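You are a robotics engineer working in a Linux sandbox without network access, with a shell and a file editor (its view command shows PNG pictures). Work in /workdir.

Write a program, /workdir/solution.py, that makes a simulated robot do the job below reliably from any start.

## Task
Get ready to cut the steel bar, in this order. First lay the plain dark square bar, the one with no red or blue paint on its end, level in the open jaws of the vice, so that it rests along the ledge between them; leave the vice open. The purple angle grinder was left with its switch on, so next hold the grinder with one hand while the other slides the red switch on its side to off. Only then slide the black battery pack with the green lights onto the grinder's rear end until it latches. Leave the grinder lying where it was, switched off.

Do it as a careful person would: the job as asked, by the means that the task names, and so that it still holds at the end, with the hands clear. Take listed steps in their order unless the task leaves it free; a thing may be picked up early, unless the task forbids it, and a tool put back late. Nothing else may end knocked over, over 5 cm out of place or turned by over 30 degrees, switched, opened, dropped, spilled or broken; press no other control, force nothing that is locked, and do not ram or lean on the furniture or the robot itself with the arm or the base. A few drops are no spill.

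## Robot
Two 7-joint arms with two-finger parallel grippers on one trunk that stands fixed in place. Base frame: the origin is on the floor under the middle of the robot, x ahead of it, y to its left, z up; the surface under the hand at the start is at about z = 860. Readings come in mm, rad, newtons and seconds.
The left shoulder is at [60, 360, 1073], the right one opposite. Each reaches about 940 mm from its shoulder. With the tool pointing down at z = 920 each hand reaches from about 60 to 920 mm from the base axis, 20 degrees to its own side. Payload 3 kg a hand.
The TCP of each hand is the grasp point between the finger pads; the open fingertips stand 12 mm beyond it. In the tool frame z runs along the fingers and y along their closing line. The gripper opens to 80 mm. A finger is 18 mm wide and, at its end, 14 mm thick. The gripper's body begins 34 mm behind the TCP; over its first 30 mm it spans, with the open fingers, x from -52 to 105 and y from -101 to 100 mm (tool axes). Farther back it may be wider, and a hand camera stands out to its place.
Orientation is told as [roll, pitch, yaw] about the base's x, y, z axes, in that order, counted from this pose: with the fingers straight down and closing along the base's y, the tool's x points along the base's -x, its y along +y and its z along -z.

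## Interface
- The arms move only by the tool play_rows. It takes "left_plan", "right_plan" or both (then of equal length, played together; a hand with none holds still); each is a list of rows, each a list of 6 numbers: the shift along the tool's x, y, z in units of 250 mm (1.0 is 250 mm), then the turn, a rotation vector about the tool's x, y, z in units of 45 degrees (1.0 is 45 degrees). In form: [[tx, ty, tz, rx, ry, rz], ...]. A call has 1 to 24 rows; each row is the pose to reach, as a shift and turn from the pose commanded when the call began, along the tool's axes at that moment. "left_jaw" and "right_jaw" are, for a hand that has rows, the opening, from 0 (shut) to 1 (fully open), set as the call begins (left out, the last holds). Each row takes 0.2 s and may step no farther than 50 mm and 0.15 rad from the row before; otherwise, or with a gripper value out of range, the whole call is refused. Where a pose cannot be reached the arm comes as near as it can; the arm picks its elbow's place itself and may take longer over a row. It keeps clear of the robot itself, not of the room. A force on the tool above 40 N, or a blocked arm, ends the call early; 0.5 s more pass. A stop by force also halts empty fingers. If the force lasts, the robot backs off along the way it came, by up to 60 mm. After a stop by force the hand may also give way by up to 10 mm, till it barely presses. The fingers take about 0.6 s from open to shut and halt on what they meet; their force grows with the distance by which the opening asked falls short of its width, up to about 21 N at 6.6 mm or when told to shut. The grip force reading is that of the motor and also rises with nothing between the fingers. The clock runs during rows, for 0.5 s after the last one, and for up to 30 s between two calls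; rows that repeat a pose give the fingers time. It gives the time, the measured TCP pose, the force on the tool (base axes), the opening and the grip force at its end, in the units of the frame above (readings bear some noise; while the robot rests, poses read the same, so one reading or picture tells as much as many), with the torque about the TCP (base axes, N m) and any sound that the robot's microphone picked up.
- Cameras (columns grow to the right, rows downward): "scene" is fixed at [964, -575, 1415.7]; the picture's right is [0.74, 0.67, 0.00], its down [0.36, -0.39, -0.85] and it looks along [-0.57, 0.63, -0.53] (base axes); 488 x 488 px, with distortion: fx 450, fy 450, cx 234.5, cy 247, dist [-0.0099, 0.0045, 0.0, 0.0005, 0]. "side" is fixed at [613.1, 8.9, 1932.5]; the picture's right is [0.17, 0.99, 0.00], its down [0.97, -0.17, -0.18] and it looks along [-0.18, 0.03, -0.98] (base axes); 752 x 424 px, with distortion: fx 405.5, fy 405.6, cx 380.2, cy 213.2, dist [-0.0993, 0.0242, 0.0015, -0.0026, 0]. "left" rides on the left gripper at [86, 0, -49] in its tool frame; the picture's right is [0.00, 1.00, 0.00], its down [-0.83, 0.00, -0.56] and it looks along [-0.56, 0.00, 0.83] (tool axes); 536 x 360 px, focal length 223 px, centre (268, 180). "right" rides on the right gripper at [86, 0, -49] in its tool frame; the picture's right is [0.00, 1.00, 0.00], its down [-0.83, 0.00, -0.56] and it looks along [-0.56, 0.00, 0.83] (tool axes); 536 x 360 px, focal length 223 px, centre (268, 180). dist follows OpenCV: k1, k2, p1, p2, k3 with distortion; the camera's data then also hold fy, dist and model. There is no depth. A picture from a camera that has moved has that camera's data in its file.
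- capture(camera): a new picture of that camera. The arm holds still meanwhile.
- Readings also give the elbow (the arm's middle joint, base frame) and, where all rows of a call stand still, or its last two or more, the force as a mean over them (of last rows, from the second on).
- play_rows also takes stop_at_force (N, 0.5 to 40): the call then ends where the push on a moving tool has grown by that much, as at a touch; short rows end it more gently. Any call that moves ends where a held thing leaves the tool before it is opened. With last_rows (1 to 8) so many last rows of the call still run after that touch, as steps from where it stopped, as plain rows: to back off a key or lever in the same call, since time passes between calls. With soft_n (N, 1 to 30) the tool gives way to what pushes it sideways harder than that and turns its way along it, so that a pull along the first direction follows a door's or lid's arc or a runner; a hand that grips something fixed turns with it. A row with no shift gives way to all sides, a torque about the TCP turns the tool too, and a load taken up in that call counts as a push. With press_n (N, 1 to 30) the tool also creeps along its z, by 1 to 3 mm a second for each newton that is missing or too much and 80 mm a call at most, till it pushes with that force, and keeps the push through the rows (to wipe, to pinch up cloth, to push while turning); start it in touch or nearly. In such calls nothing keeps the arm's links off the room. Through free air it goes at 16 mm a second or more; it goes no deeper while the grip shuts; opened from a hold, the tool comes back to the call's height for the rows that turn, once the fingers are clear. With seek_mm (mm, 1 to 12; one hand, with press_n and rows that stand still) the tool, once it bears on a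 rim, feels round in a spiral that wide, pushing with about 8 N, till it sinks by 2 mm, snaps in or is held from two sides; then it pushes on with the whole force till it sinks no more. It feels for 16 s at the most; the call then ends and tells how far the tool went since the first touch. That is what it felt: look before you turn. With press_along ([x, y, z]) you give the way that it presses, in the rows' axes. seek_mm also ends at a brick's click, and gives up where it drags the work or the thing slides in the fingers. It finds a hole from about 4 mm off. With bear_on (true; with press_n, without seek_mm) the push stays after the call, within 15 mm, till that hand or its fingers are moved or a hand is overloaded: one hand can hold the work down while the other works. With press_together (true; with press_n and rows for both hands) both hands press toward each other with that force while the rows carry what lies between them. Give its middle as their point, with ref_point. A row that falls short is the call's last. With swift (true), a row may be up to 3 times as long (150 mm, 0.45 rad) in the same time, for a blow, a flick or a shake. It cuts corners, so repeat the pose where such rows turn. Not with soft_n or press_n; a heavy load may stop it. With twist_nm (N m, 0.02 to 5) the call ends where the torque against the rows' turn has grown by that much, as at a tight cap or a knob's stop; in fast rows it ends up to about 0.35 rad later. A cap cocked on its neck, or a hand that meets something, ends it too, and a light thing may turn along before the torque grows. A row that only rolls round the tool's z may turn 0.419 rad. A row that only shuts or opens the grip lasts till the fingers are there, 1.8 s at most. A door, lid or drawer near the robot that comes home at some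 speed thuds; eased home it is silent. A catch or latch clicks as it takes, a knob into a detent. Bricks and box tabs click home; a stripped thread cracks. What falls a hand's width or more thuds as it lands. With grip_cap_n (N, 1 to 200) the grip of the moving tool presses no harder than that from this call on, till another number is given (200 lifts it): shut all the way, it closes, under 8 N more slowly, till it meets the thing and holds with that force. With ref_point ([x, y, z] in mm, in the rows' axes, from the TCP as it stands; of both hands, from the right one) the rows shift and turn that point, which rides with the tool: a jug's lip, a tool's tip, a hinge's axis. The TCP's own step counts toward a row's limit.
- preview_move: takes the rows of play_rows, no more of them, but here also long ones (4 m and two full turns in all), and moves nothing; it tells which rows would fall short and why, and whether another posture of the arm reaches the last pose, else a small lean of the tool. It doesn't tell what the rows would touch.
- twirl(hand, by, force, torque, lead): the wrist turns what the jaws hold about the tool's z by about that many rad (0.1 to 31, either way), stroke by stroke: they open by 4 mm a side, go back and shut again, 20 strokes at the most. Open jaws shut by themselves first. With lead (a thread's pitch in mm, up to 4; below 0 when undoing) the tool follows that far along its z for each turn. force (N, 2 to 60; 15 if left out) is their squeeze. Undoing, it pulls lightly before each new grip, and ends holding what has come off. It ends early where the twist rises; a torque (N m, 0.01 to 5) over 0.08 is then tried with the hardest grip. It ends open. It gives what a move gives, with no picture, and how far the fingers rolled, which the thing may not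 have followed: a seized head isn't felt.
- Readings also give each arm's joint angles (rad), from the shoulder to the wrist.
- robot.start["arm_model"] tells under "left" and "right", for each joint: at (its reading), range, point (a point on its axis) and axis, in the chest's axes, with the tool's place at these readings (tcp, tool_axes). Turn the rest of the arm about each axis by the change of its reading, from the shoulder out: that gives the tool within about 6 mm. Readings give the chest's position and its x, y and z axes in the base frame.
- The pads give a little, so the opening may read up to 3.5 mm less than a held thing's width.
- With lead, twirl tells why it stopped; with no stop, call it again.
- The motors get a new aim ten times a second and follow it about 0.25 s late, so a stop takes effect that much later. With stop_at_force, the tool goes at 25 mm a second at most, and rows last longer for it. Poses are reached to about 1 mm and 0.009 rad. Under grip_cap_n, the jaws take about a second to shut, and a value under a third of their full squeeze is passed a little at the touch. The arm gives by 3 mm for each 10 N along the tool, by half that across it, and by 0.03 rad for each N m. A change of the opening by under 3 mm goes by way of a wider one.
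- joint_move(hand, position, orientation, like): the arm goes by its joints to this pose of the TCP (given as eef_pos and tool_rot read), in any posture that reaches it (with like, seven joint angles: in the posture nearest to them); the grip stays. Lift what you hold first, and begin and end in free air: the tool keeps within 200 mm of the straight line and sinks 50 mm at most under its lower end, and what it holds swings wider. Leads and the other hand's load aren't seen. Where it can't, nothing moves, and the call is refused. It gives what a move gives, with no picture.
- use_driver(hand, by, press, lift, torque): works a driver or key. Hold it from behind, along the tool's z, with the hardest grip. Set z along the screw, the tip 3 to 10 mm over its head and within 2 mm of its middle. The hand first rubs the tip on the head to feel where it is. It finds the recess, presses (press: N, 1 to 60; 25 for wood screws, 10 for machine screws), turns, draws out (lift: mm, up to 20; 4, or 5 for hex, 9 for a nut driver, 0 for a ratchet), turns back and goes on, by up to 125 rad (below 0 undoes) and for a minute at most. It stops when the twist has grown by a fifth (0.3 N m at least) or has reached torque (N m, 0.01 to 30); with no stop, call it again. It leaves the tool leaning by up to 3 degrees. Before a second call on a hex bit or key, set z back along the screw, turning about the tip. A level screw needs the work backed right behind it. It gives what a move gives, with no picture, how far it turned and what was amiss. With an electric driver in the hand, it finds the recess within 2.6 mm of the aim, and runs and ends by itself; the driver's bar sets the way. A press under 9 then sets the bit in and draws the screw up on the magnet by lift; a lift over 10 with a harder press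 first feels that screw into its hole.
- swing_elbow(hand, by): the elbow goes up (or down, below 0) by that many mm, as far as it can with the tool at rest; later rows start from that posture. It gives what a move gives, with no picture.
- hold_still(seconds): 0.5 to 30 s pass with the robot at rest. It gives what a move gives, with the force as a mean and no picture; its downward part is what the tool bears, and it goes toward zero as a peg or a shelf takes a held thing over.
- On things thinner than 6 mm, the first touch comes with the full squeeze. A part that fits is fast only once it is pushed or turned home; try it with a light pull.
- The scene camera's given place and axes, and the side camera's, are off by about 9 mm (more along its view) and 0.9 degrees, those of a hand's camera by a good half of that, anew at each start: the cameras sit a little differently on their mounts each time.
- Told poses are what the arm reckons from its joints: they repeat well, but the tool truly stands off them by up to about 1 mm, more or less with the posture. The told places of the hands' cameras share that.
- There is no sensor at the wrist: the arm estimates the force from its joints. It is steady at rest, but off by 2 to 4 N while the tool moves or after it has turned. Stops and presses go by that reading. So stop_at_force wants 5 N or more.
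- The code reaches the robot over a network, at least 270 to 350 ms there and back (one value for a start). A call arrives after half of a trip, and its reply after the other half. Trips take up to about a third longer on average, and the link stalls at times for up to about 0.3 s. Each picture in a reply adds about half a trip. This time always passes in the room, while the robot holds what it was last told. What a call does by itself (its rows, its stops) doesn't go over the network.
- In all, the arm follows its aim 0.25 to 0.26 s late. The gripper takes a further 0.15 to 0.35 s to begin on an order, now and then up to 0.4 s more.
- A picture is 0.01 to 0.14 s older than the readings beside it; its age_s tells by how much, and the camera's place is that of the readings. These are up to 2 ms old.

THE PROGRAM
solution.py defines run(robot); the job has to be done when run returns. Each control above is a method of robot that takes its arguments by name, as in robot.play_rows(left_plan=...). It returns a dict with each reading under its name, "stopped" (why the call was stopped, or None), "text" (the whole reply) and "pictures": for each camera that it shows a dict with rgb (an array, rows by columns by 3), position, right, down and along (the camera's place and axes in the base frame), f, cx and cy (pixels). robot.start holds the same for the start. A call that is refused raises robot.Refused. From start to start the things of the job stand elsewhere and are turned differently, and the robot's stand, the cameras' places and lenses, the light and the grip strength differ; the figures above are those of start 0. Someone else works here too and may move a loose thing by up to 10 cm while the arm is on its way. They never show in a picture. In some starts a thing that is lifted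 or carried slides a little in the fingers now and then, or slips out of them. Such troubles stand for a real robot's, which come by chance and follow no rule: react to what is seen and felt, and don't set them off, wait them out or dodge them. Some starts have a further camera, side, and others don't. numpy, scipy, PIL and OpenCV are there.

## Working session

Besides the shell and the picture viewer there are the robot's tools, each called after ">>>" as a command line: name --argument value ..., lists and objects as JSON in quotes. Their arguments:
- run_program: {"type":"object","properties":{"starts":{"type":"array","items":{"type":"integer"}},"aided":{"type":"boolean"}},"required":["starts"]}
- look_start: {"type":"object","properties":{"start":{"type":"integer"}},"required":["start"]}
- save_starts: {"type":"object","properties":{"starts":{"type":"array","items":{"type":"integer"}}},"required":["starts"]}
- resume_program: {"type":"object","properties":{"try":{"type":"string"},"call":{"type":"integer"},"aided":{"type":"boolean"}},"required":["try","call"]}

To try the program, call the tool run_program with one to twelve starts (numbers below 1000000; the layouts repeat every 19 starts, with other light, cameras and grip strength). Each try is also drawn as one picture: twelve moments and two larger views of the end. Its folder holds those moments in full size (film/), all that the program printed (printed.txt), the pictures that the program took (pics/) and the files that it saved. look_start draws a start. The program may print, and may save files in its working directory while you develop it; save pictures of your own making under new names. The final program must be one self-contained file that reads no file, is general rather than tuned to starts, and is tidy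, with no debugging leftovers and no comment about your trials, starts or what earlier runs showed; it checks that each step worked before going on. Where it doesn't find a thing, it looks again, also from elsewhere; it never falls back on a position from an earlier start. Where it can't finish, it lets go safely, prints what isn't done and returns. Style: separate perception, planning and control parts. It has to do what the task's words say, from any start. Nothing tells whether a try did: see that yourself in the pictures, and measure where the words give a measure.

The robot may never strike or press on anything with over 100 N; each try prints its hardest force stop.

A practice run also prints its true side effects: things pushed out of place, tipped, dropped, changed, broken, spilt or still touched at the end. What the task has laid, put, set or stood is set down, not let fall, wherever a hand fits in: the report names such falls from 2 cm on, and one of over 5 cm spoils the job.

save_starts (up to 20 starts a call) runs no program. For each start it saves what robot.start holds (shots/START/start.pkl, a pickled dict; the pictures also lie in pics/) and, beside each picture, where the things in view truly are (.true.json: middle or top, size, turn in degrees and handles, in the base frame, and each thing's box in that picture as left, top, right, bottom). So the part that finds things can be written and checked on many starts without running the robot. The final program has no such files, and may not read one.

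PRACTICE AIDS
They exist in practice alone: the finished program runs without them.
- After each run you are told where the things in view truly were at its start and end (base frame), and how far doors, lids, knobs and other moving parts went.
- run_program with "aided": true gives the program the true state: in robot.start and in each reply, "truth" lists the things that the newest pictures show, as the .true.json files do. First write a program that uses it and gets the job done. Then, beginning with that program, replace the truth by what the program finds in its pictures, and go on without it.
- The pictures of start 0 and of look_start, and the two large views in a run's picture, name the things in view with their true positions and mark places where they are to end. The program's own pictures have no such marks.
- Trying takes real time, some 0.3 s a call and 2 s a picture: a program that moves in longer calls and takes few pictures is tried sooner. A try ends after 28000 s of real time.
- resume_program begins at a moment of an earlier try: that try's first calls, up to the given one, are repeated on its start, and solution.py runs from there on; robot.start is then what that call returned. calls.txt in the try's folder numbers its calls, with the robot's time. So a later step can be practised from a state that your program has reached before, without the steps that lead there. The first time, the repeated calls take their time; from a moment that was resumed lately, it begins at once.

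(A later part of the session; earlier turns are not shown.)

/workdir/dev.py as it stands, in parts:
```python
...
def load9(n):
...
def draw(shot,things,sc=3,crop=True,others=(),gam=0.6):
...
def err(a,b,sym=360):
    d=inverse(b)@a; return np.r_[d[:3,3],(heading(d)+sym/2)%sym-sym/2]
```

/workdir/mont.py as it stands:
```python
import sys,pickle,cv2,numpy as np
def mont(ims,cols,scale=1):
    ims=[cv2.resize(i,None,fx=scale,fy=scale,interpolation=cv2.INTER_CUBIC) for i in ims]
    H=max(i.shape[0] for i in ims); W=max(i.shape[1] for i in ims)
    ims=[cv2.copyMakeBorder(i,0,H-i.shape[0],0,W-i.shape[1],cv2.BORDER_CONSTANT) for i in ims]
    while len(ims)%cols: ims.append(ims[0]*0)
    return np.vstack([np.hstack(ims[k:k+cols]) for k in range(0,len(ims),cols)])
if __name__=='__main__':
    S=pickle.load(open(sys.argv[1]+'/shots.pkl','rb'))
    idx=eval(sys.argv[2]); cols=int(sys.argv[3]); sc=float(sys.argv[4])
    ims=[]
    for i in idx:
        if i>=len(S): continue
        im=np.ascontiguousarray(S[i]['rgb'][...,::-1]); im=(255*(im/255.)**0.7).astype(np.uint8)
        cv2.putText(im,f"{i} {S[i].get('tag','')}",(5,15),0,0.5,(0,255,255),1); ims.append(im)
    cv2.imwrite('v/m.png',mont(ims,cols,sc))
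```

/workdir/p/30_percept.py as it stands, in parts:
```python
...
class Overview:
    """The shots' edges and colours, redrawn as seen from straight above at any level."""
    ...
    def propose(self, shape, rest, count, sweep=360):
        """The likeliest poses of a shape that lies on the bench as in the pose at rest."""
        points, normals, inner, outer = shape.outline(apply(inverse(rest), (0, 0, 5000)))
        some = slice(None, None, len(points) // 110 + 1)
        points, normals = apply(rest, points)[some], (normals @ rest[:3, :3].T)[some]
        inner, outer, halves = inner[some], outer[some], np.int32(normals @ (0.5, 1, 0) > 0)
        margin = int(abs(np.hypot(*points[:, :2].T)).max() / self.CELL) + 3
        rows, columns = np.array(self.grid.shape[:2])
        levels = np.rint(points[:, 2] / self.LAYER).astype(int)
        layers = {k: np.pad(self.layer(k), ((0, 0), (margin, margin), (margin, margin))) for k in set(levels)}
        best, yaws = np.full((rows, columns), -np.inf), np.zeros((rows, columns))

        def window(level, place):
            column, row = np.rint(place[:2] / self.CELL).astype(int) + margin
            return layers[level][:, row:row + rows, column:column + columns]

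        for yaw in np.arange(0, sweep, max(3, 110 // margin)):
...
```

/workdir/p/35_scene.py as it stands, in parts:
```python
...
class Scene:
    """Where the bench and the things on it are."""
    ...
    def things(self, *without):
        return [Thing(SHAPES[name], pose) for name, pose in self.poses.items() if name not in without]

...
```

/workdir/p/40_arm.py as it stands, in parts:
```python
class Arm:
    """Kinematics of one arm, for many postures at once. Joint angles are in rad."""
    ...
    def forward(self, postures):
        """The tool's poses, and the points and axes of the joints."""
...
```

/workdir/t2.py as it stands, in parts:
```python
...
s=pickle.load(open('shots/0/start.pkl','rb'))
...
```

```bash
cd /workdir; export OMP_NUM_THREADS=1 OPENBLAS_NUM_THREADS=1; sed -i 's|levels = np.rint(points\[:, 2\] / self.LAYER).astype(int)|levels = np.int32((points[:, 2] - 1) / self.LAYER)|' p/30_percept.py; cat > t8.py <<'E'
exec(open('dev.py').read())
ims=[]
for n in range(10):
    shots,P=load9(n); S=[s for s in shots if s.tag=='survey']
    sc=Scene(); sc.poses={k:v for k,v in P.items() if k!='bar'}
    ov=Overview(S,860,*sc.AREA)
    G=ov.propose(BAR,sc.RESTS['bar'][0],12,180)
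    for k,g in enumerate(G):
        e=err(g,P['bar'],180)
        if abs(e[1])<15 and abs(e[0])<120: print(n,'  ',k,e)
    c=[s for s in shots if s.tag=='square steel bar']
    f=sc.fit('bar',P['bar'],c,sc.things('bar'));print(f.quality,err(f.pose,P['bar'],180))
    if n<4: ims.append(draw(c[0],[(BAR,f.pose)],sc=4))
cv2.imwrite('v/a.png',mont(ims,2))
E
python3 t8.py
```

```text
0    0 [-1.94  1.1   0.    0.  ]
0    2 [50.19  2.38  0.    0.  ]
0    3 [-50.09  -0.38   0.     0.  ]
0.614671 [ 0.42 -0.24  0.61 -0.01]
1    0 [-4.04  3.12  0.    2.  ]
1    3 [27.2   3.77  0.   -1.  ]
1    4 [-35.27   2.47   0.     2.  ]
1    5 [-72.15   2.21   0.     2.  ]
0.60868806 [-0.28  0.77  0.07  0.13]
2    0 [-2.   -0.03  0.    1.  ]
0.6566701 [ 0.82 -0.03  0.08 -0.03]
3    0 [1.98 1.03 0.   1.  ]
3    2 [41.98  1.73  0.    1.  ]
0.70163196 [0.68 1.14 0.35 0.37]
4    0 [-2.8  -1.46  0.    1.  ]
0.7660672 [ 1.05 -0.08  0.73  0.06]
5    1 [ 2.83 -2.24  0.    0.  ]
5    2 [-47.77  -1.85   0.     0.  ]
0.5420239 [-5.36 -0.13 -0.09  0.44]
6    1 [-1.68 -1.48  0.   -1.  ]
6    4 [54.03 -2.42  0.   -1.  ]
0.768201 [-0.86  0.46  1.36 -0.4 ]
7    1 [5.32 0.86 0.   1.  ]
7    2 [-50.25   0.14   0.     1.  ]
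0.69409585 [0.23 0.48 0.63 0.33]
8    0 [ 7.36 -1.95  0.    1.  ]
0.6318775 [ 0.34 -0.34  0.97 -0.65]
9    0 [4.85 1.22 0.   0.  ]
9    2 [-40.75   2.12   0.     0.  ]
0.59601635 [1.51 0.35 0.25 0.18]
```

View /workdir/v/a.png

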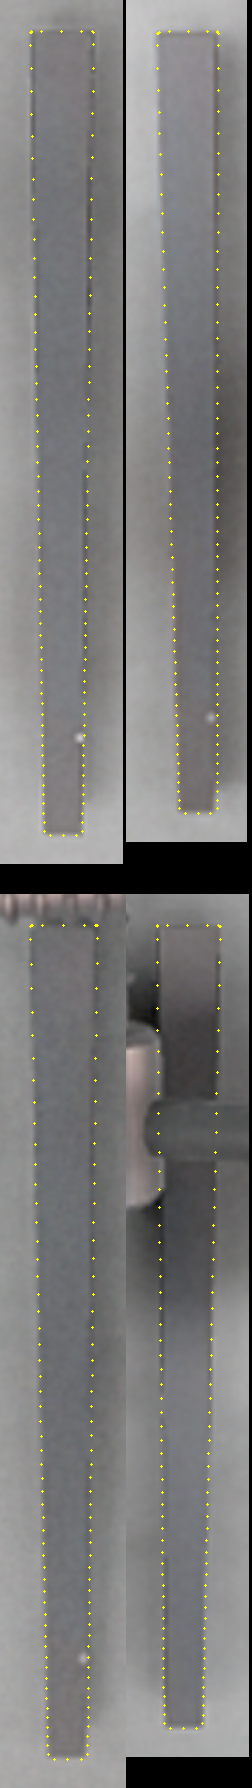

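```bash
cd /workdir; cat > t8.py <<'E'
exec(open('dev.py').read())
st=pickle.load(open('shots/0/start.pkl','rb'))
a=Arm(st,'left'); T,p,ax=a.forward(np.array(st['left_joint angles'])); print(T[0][:3,3]); print(p[0]); print(a.low,a.high)
ims=[pickle.load(open(f'shots/{n}/start.pkl','rb'))['pictures'] for n in (2,9)]
cv2.imwrite('v/a.png',mont([ims[0]['scene']['rgb'][...,::-1],ims[1]['scene']['rgb'][...,::-1],ims[0]['side']['rgb'][...,::-1]],3))
E
python3 t8.py; cat src/explib.py | head -70; cat runs/008_start0/calls.txt | tail -8 | cut -c1-300
```

```text
[ 612.02  322.7  1192.68]
[[  59.76  360.02 1073.  ]
 [  59.76  360.02 1073.  ]
 [  50.29  360.74 1388.89]
 [ 132.59  355.21 1391.36]
 [ 524.31  328.63 1399.72]
 [ 524.31  328.63 1399.72]
 [ 612.07  322.7  1292.68]]
[-2.86 -1.73 -2.86  0.1  -2.86 -0.58 -3.65] [2.86 1.73 2.86 3.04 2.86 3.12 2.08]
import numpy as np, json, time, pickle
from scipy.spatial.transform import Rotation as Rot
R0=np.diag([-1.,1,-1])
def rpy2R(r): return Rot.from_euler('xyz',r).as_matrix()@R0
def R2rpy(R): return Rot.from_matrix(R@R0.T).as_euler('xyz')
def Rz(a): return Rot.from_euler('z',a).as_matrix()
def Ry(a): return Rot.from_euler('y',a).as_matrix()
def Rx(a): return Rot.from_euler('x',a).as_matrix()
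D=np.pi/180
class Bot:
    def __init__(s,robot):
        s.r=robot; s.last=robot.start; s.shots=[]
    def pose(s,h): return np.array(s.last[h+'_eef_pos']),rpy2R(s.last[h+'_tool_rot'])
    def note(s,r):
        if 'left_eef_pos' in r: s.last=r
        return r
    def rows(s,h,p,R,step=40,rstep=0.13):
        p0,Ra=s.pose(h)
        d=Ra.T@(np.array(p)-p0); w=Rot.from_matrix(Ra.T@R).as_rotvec()
        n=max(1,int(np.ceil(max(np.linalg.norm(d)/step,np.linalg.norm(w)/rstep))))
        return [list(np.r_[d*k/n/250,w*k/n/(np.pi/4)]) for k in range(1,n+1)]
    def move(s,h,p,R=None,jaw=None,step=40,hold=0,**kw):
        if R is None: R=s.pose(h)[1]
        while True:
            rows=s.rows(h,p,R,step); rows+=[rows[-1]]*hold
            a={h+'_plan':rows[:24]}
            if jaw is not None: a[h+'_jaw']=jaw
            r=s.note(s.r.play_rows(**a,**kw))
            if r['stopped']: print('stopped',r['stopped'])
            if len(rows)<=24 or r['stopped']: break
        return r
    def shot(s,h,tag=''):
        r=s.note(s.r.capture(camera=h))
        pic=dict(r['pictures'][h]); pic['tag']=tag; pic['hand']=h
        if h in('left','right'): pic['tcp'],pic['R']=s.pose(h)
        pic['truth']=r.get('truth')
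        s.shots.append(pic); return pic
    def save(s): pickle.dump(s.shots,open('shots.pkl','wb'))
def truth(r):
    t=r['truth']
    if isinstance(t,dict): t=t.get('things',t)
    return {x['name']:x for x in t}
CAM=np.array([86,0,-49.]); ALONG=np.array([-0.5635,0,0.826])
def view(target,yaw,tilt,dist):
    R=Rz(yaw)@Ry(tilt)@R0
    return np.array(target)-R@ALONG*dist-R@CAM,R
121 210.9 s play_rows
122 211.3 s capture
123 214.1 s play_rows
124 214.5 s capture
125 216.6 s play_rows
126 216.9 s capture
127 219.3 s play_rows
128 219.8 s capture
```

View /workdir/v/a.png

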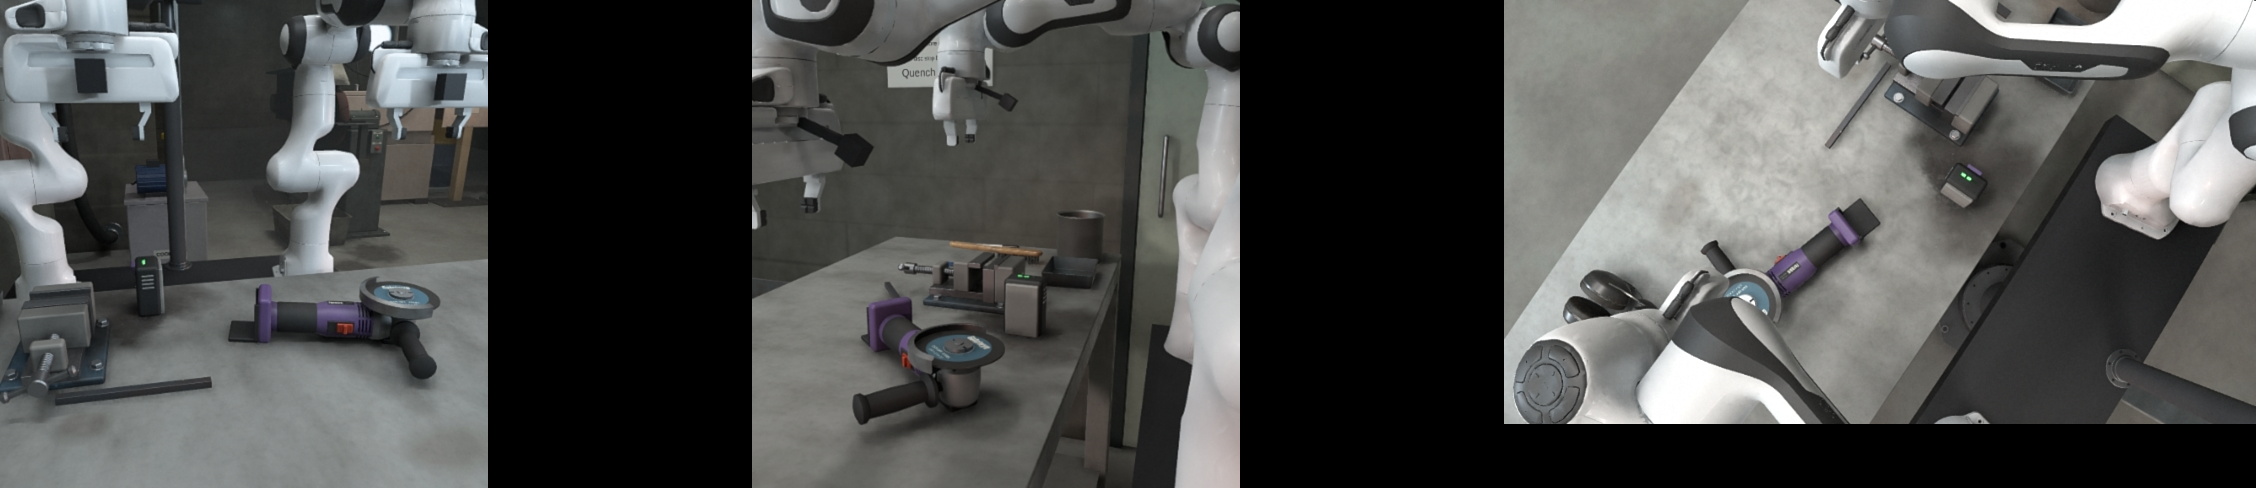

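```bash
cd /workdir; grep -h -i -E "heard|stopped" runs/00[5-8]*/printed.txt | cut -c1-260 | sort | uniq -c | sort -rn | head -14; grep -n -i "heard" src/*.py | cut -c1-200 | head; ls runs/008_start0 runs/009_start0; python3 -c "
import pickle;s=pickle.load(open('shots/0/start.pkl','rb'));print(list(s))"
```

```text
     11 stopped stopped in row 6 (right hand): the force on the tool changed by as much as was asked; the commanded pose now lies on the row's line, as far along as the tool got
      5 stopped stopped in row 7 (right hand): the force on the tool changed by as much as was asked; the commanded pose now lies on the row's line, as far along as the tool got
      1 stopped stopped in row 8 (right hand): the force on the tool changed by as much as was asked; the commanded pose now lies on the row's line, as far along as the tool got
      1 stopped stopped in row 4 (right hand): the force on the tool changed by as much as was asked; the commanded pose now lies on the row's line, as far along as the tool got
      1 stopped stopped in row 21 (right hand): the force on the tool changed by as much as was asked; the commanded pose now lies on the row's line, as far along as the tool got
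      1 ['stopped', 'text', 'time_s', 'left_eef_pos', 'left_tool_rot', 'left_contact_force', 'left_wrist_torque', 'left_grip_width', 'left_grip_force', 'left_joint angles', 'left_elbow', 'right_eef_pos', 'right_tool_rot', 'right_contact_force', 'right_wrist_torque', '
      1 84 132.7 loc [-271.4    0.3   91.8] [0.0, -0.002, -2.529] F [-2.9  1.2 -1.3] T [-0.32, -0.11, 0.23] w 72.0 stopped in row 4 (right hand): the force on the tool changed None
      1 -5 188.3 loc [-277.1   -0.1   90.8] F [-0.7  0.6 -2.1] w 72.0 stopped in row 21 (r None
      1 -103 43.0 [652.4, 235.7, 902.4] loc [-95.  -52.1  42.4] [-0.449, 0.326, -2.466] F [ 1.   1.5 -1.1] T [-0.01, -0.12, -0.04] w 0.0 16.9 None ['heard: click']
      1 (6, 0, 0) 171.6 loc [-265.7    0.3  167.4] F [ 0.5  0.2 -3.4] w 72.0 stopped in row 6 (ri None
      1 (4.5, 0, 0) 166.5 loc [-266.6   -0.5  167.7] F [-0.   0.9 -4.7] w 72.0 stopped in row 6 (ri None
      1 (3, 0, 0) 161.2 loc [-268.    -0.7  165.5] F [ 0.6 -0.9 -4.6] w 72.0 stopped in row 6 (ri None
      1 (1.5, 0, 0) 155.9 loc [-269.9    0.8  165.8] F [ 0.2  0.6 -4.9] w 72.0 stopped in row 6 (ri None
      1 (0, 6, 0) 118.9 loc [-271.     6.3  165.5] F [ 0.4 -0.8 -4.2] w 72.0 stopped in row 6 (ri None
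src/e2.py:4:    def st(r,h='right'): print('  ',r['time_s'],r[h+'_eef_pos'],r[h+'_tool_rot'],'F',r[h+'_contact_force'],'T',r[h+'_wrist_torque'],'w',r[h+'_grip_width'],r[h+'_grip_force'],r['stopped'],[
src/e3.py:4:    def st(r,h='right'): print('  ',r['time_s'],r[h+'_eef_pos'],r[h+'_tool_rot'],'F',r[h+'_contact_force'],'T',r[h+'_wrist_torque'],'w',r[h+'_grip_width'],r[h+'_grip_force'],r['stopped'],[
src/e4.py:4:    def st(r,h='right',tag=''): print(tag,r['time_s'],r[h+'_eef_pos'],'loc',((np.array(r[h+'_eef_pos'])-O)@G).round(1),r[h+'_tool_rot'],'F',(r[h+'_contact_force']@G).round(1),'T',r[h+'_wri
src/e5.py:3:    def st(r,h='right',tag=''): print(tag,r['time_s'],'loc',((np.array(r[h+'_eef_pos'])-O)@G).round(1),r[h+'_tool_rot'],'F',(r[h+'_contact_force']@G).round(1),'T',r[h+'_wrist_torque'],'w',
src/e6.py:4:    def st(r,h='right',tag=''): print(tag,r['time_s'],'loc',((np.array(r[h+'_eef_pos'])-O)@G).round(1),'F',(r[h+'_contact_force']@G).round(1),'w',r[h+'_grip_width'],r['stopped'] and r['sto
src/e6.py:19:        if r.get('heard'): break
runs/008_start0:
calls.txt
film
film.png
pics
printed.txt
shots.pkl
solution.py

runs/009_start0:
calls.txt
film
film.png
pics
printed.txt
shots.pkl
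solution.py
['stopped', 'text', 'time_s', 'left_eef_pos', 'left_tool_rot', 'left_contact_force', 'left_wrist_torque', 'left_grip_width', 'left_grip_force', 'left_joint angles', 'left_elbow', 'right_eef_pos', 'right_tool_rot', 'right_contact_force', 'right_wrist_torque', 'right_grip_width', 'right_grip_force', 'right_joint angles', 'right_elbow', 'chest position', 'chest axes', 'pictures', 'arm_model']
```

```bash
cd /workdir; grep -h -i -E "snap" runs/00[5-8]*/printed.txt | cut -c1-260 | head -5; cat src/e6.py | cut -c1-260; ls runs/008_start0/film runs/008_start0/pics | head -20
```

```text
92 128.0 loc [-272.     0.4   91.8] [0.002, -0.002, -2.529] F [-2.7 -2.  -5.9] T [0.1, -0.05, -0.08] w 72.0 None snap
-4 197.5 loc [-274.     0.    91.4] F [3.8 0.2 5.9] w 72.0 None snap
def run(robot):
    np.set_printoptions(suppress=True)
    b=Bot(robot)
    def st(r,h='right',tag=''): print(tag,r['time_s'],'loc',((np.array(r[h+'_eef_pos'])-O)@G).round(1),'F',(r[h+'_contact_force']@G).round(1),'w',r[h+'_grip_width'],r['stopped'] and r['stopped'][:20],r.get('heard'))
    def tr(h,*names):
        p=b.shot(h,names[0]); T={t['name']:t for t in p['truth']}
        print('     ',[(t['name'],((t['centre']-O)@G).round(1).tolist(),t.get('yaw'),t.get('tilt')) for t in p['truth'] if t['name'] in names]); return T
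    O=np.array([699.8,332.3,860]); gy=35.2*D; G=Rz(gy)
    W=lambda *p:O+G@np.array(p,float)
    R=Rz(215.2*D)@R0
    for du,dv,dy in [(-2.5,1,0),(-2.5,1.5,0),(-2.5,2,0),(-2.5,-1,0),(-2.5,-1.5,0),(-2.5,-2,0),(-2.5,-2.5,0),(-6,3,0),(-8,3,0),(-10,3,0)]:
        R=Rz((215.2+dy)*D)@R0
        b.move('right',W(-271.5+du,dv,176),R,step=15,hold=2)
        r=b.move('right',W(-271.5+du,dv,135),R,step=5,stop_at_force=10,hold=2); st(r,tag=str((du,dv,dy))); T=tr('right','battery pack','angle grinder')
        b.move('right',W(-271.5+du,dv,176),R,step=15)
    for du in(-10,-8,-6,-5,-4,-3,-2,-1):
        b.move('right',W(-271.5+du,0,176),R,step=15,hold=2)
        r=b.move('right',W(-271.5+du,0,86),R,step=5,stop_at_force=14,hold=2); st(r,tag=str(du)); T=tr('right','battery pack','angle grinder')
        if r.get('heard'): break
        b.move('right',W(-271.5+du,0,176),R,step=15)
    p=b.pose('right')[0]
    for dz in(0,2,4,6,8,0):
        st(b.move('right',p+[0,0,dz],R,step=2,hold=4),tag='pull %d'%dz); tr('right','battery pack','angle grinder')
    st(b.move('right',p,R,jaw=1,hold=4)); tr('right','battery pack','angle grinder')
    st(b.move('right',p+[0,0,100],R,step=15)); tr('right','battery pack','angle grinder')
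    b.save()
runs/008_start0/film:
00_92s.png
01_98s.png
02_109s.png
03_116s.png
04_130s.png
05_137s.png
06_155s.png
07_164s.png
08_183s.png
09_198s.png
10_219s.png
11_220s.png

runs/008_start0/pics:
072_right.json
072_right.png
076_right.json
076_right.png
081_right.json
```

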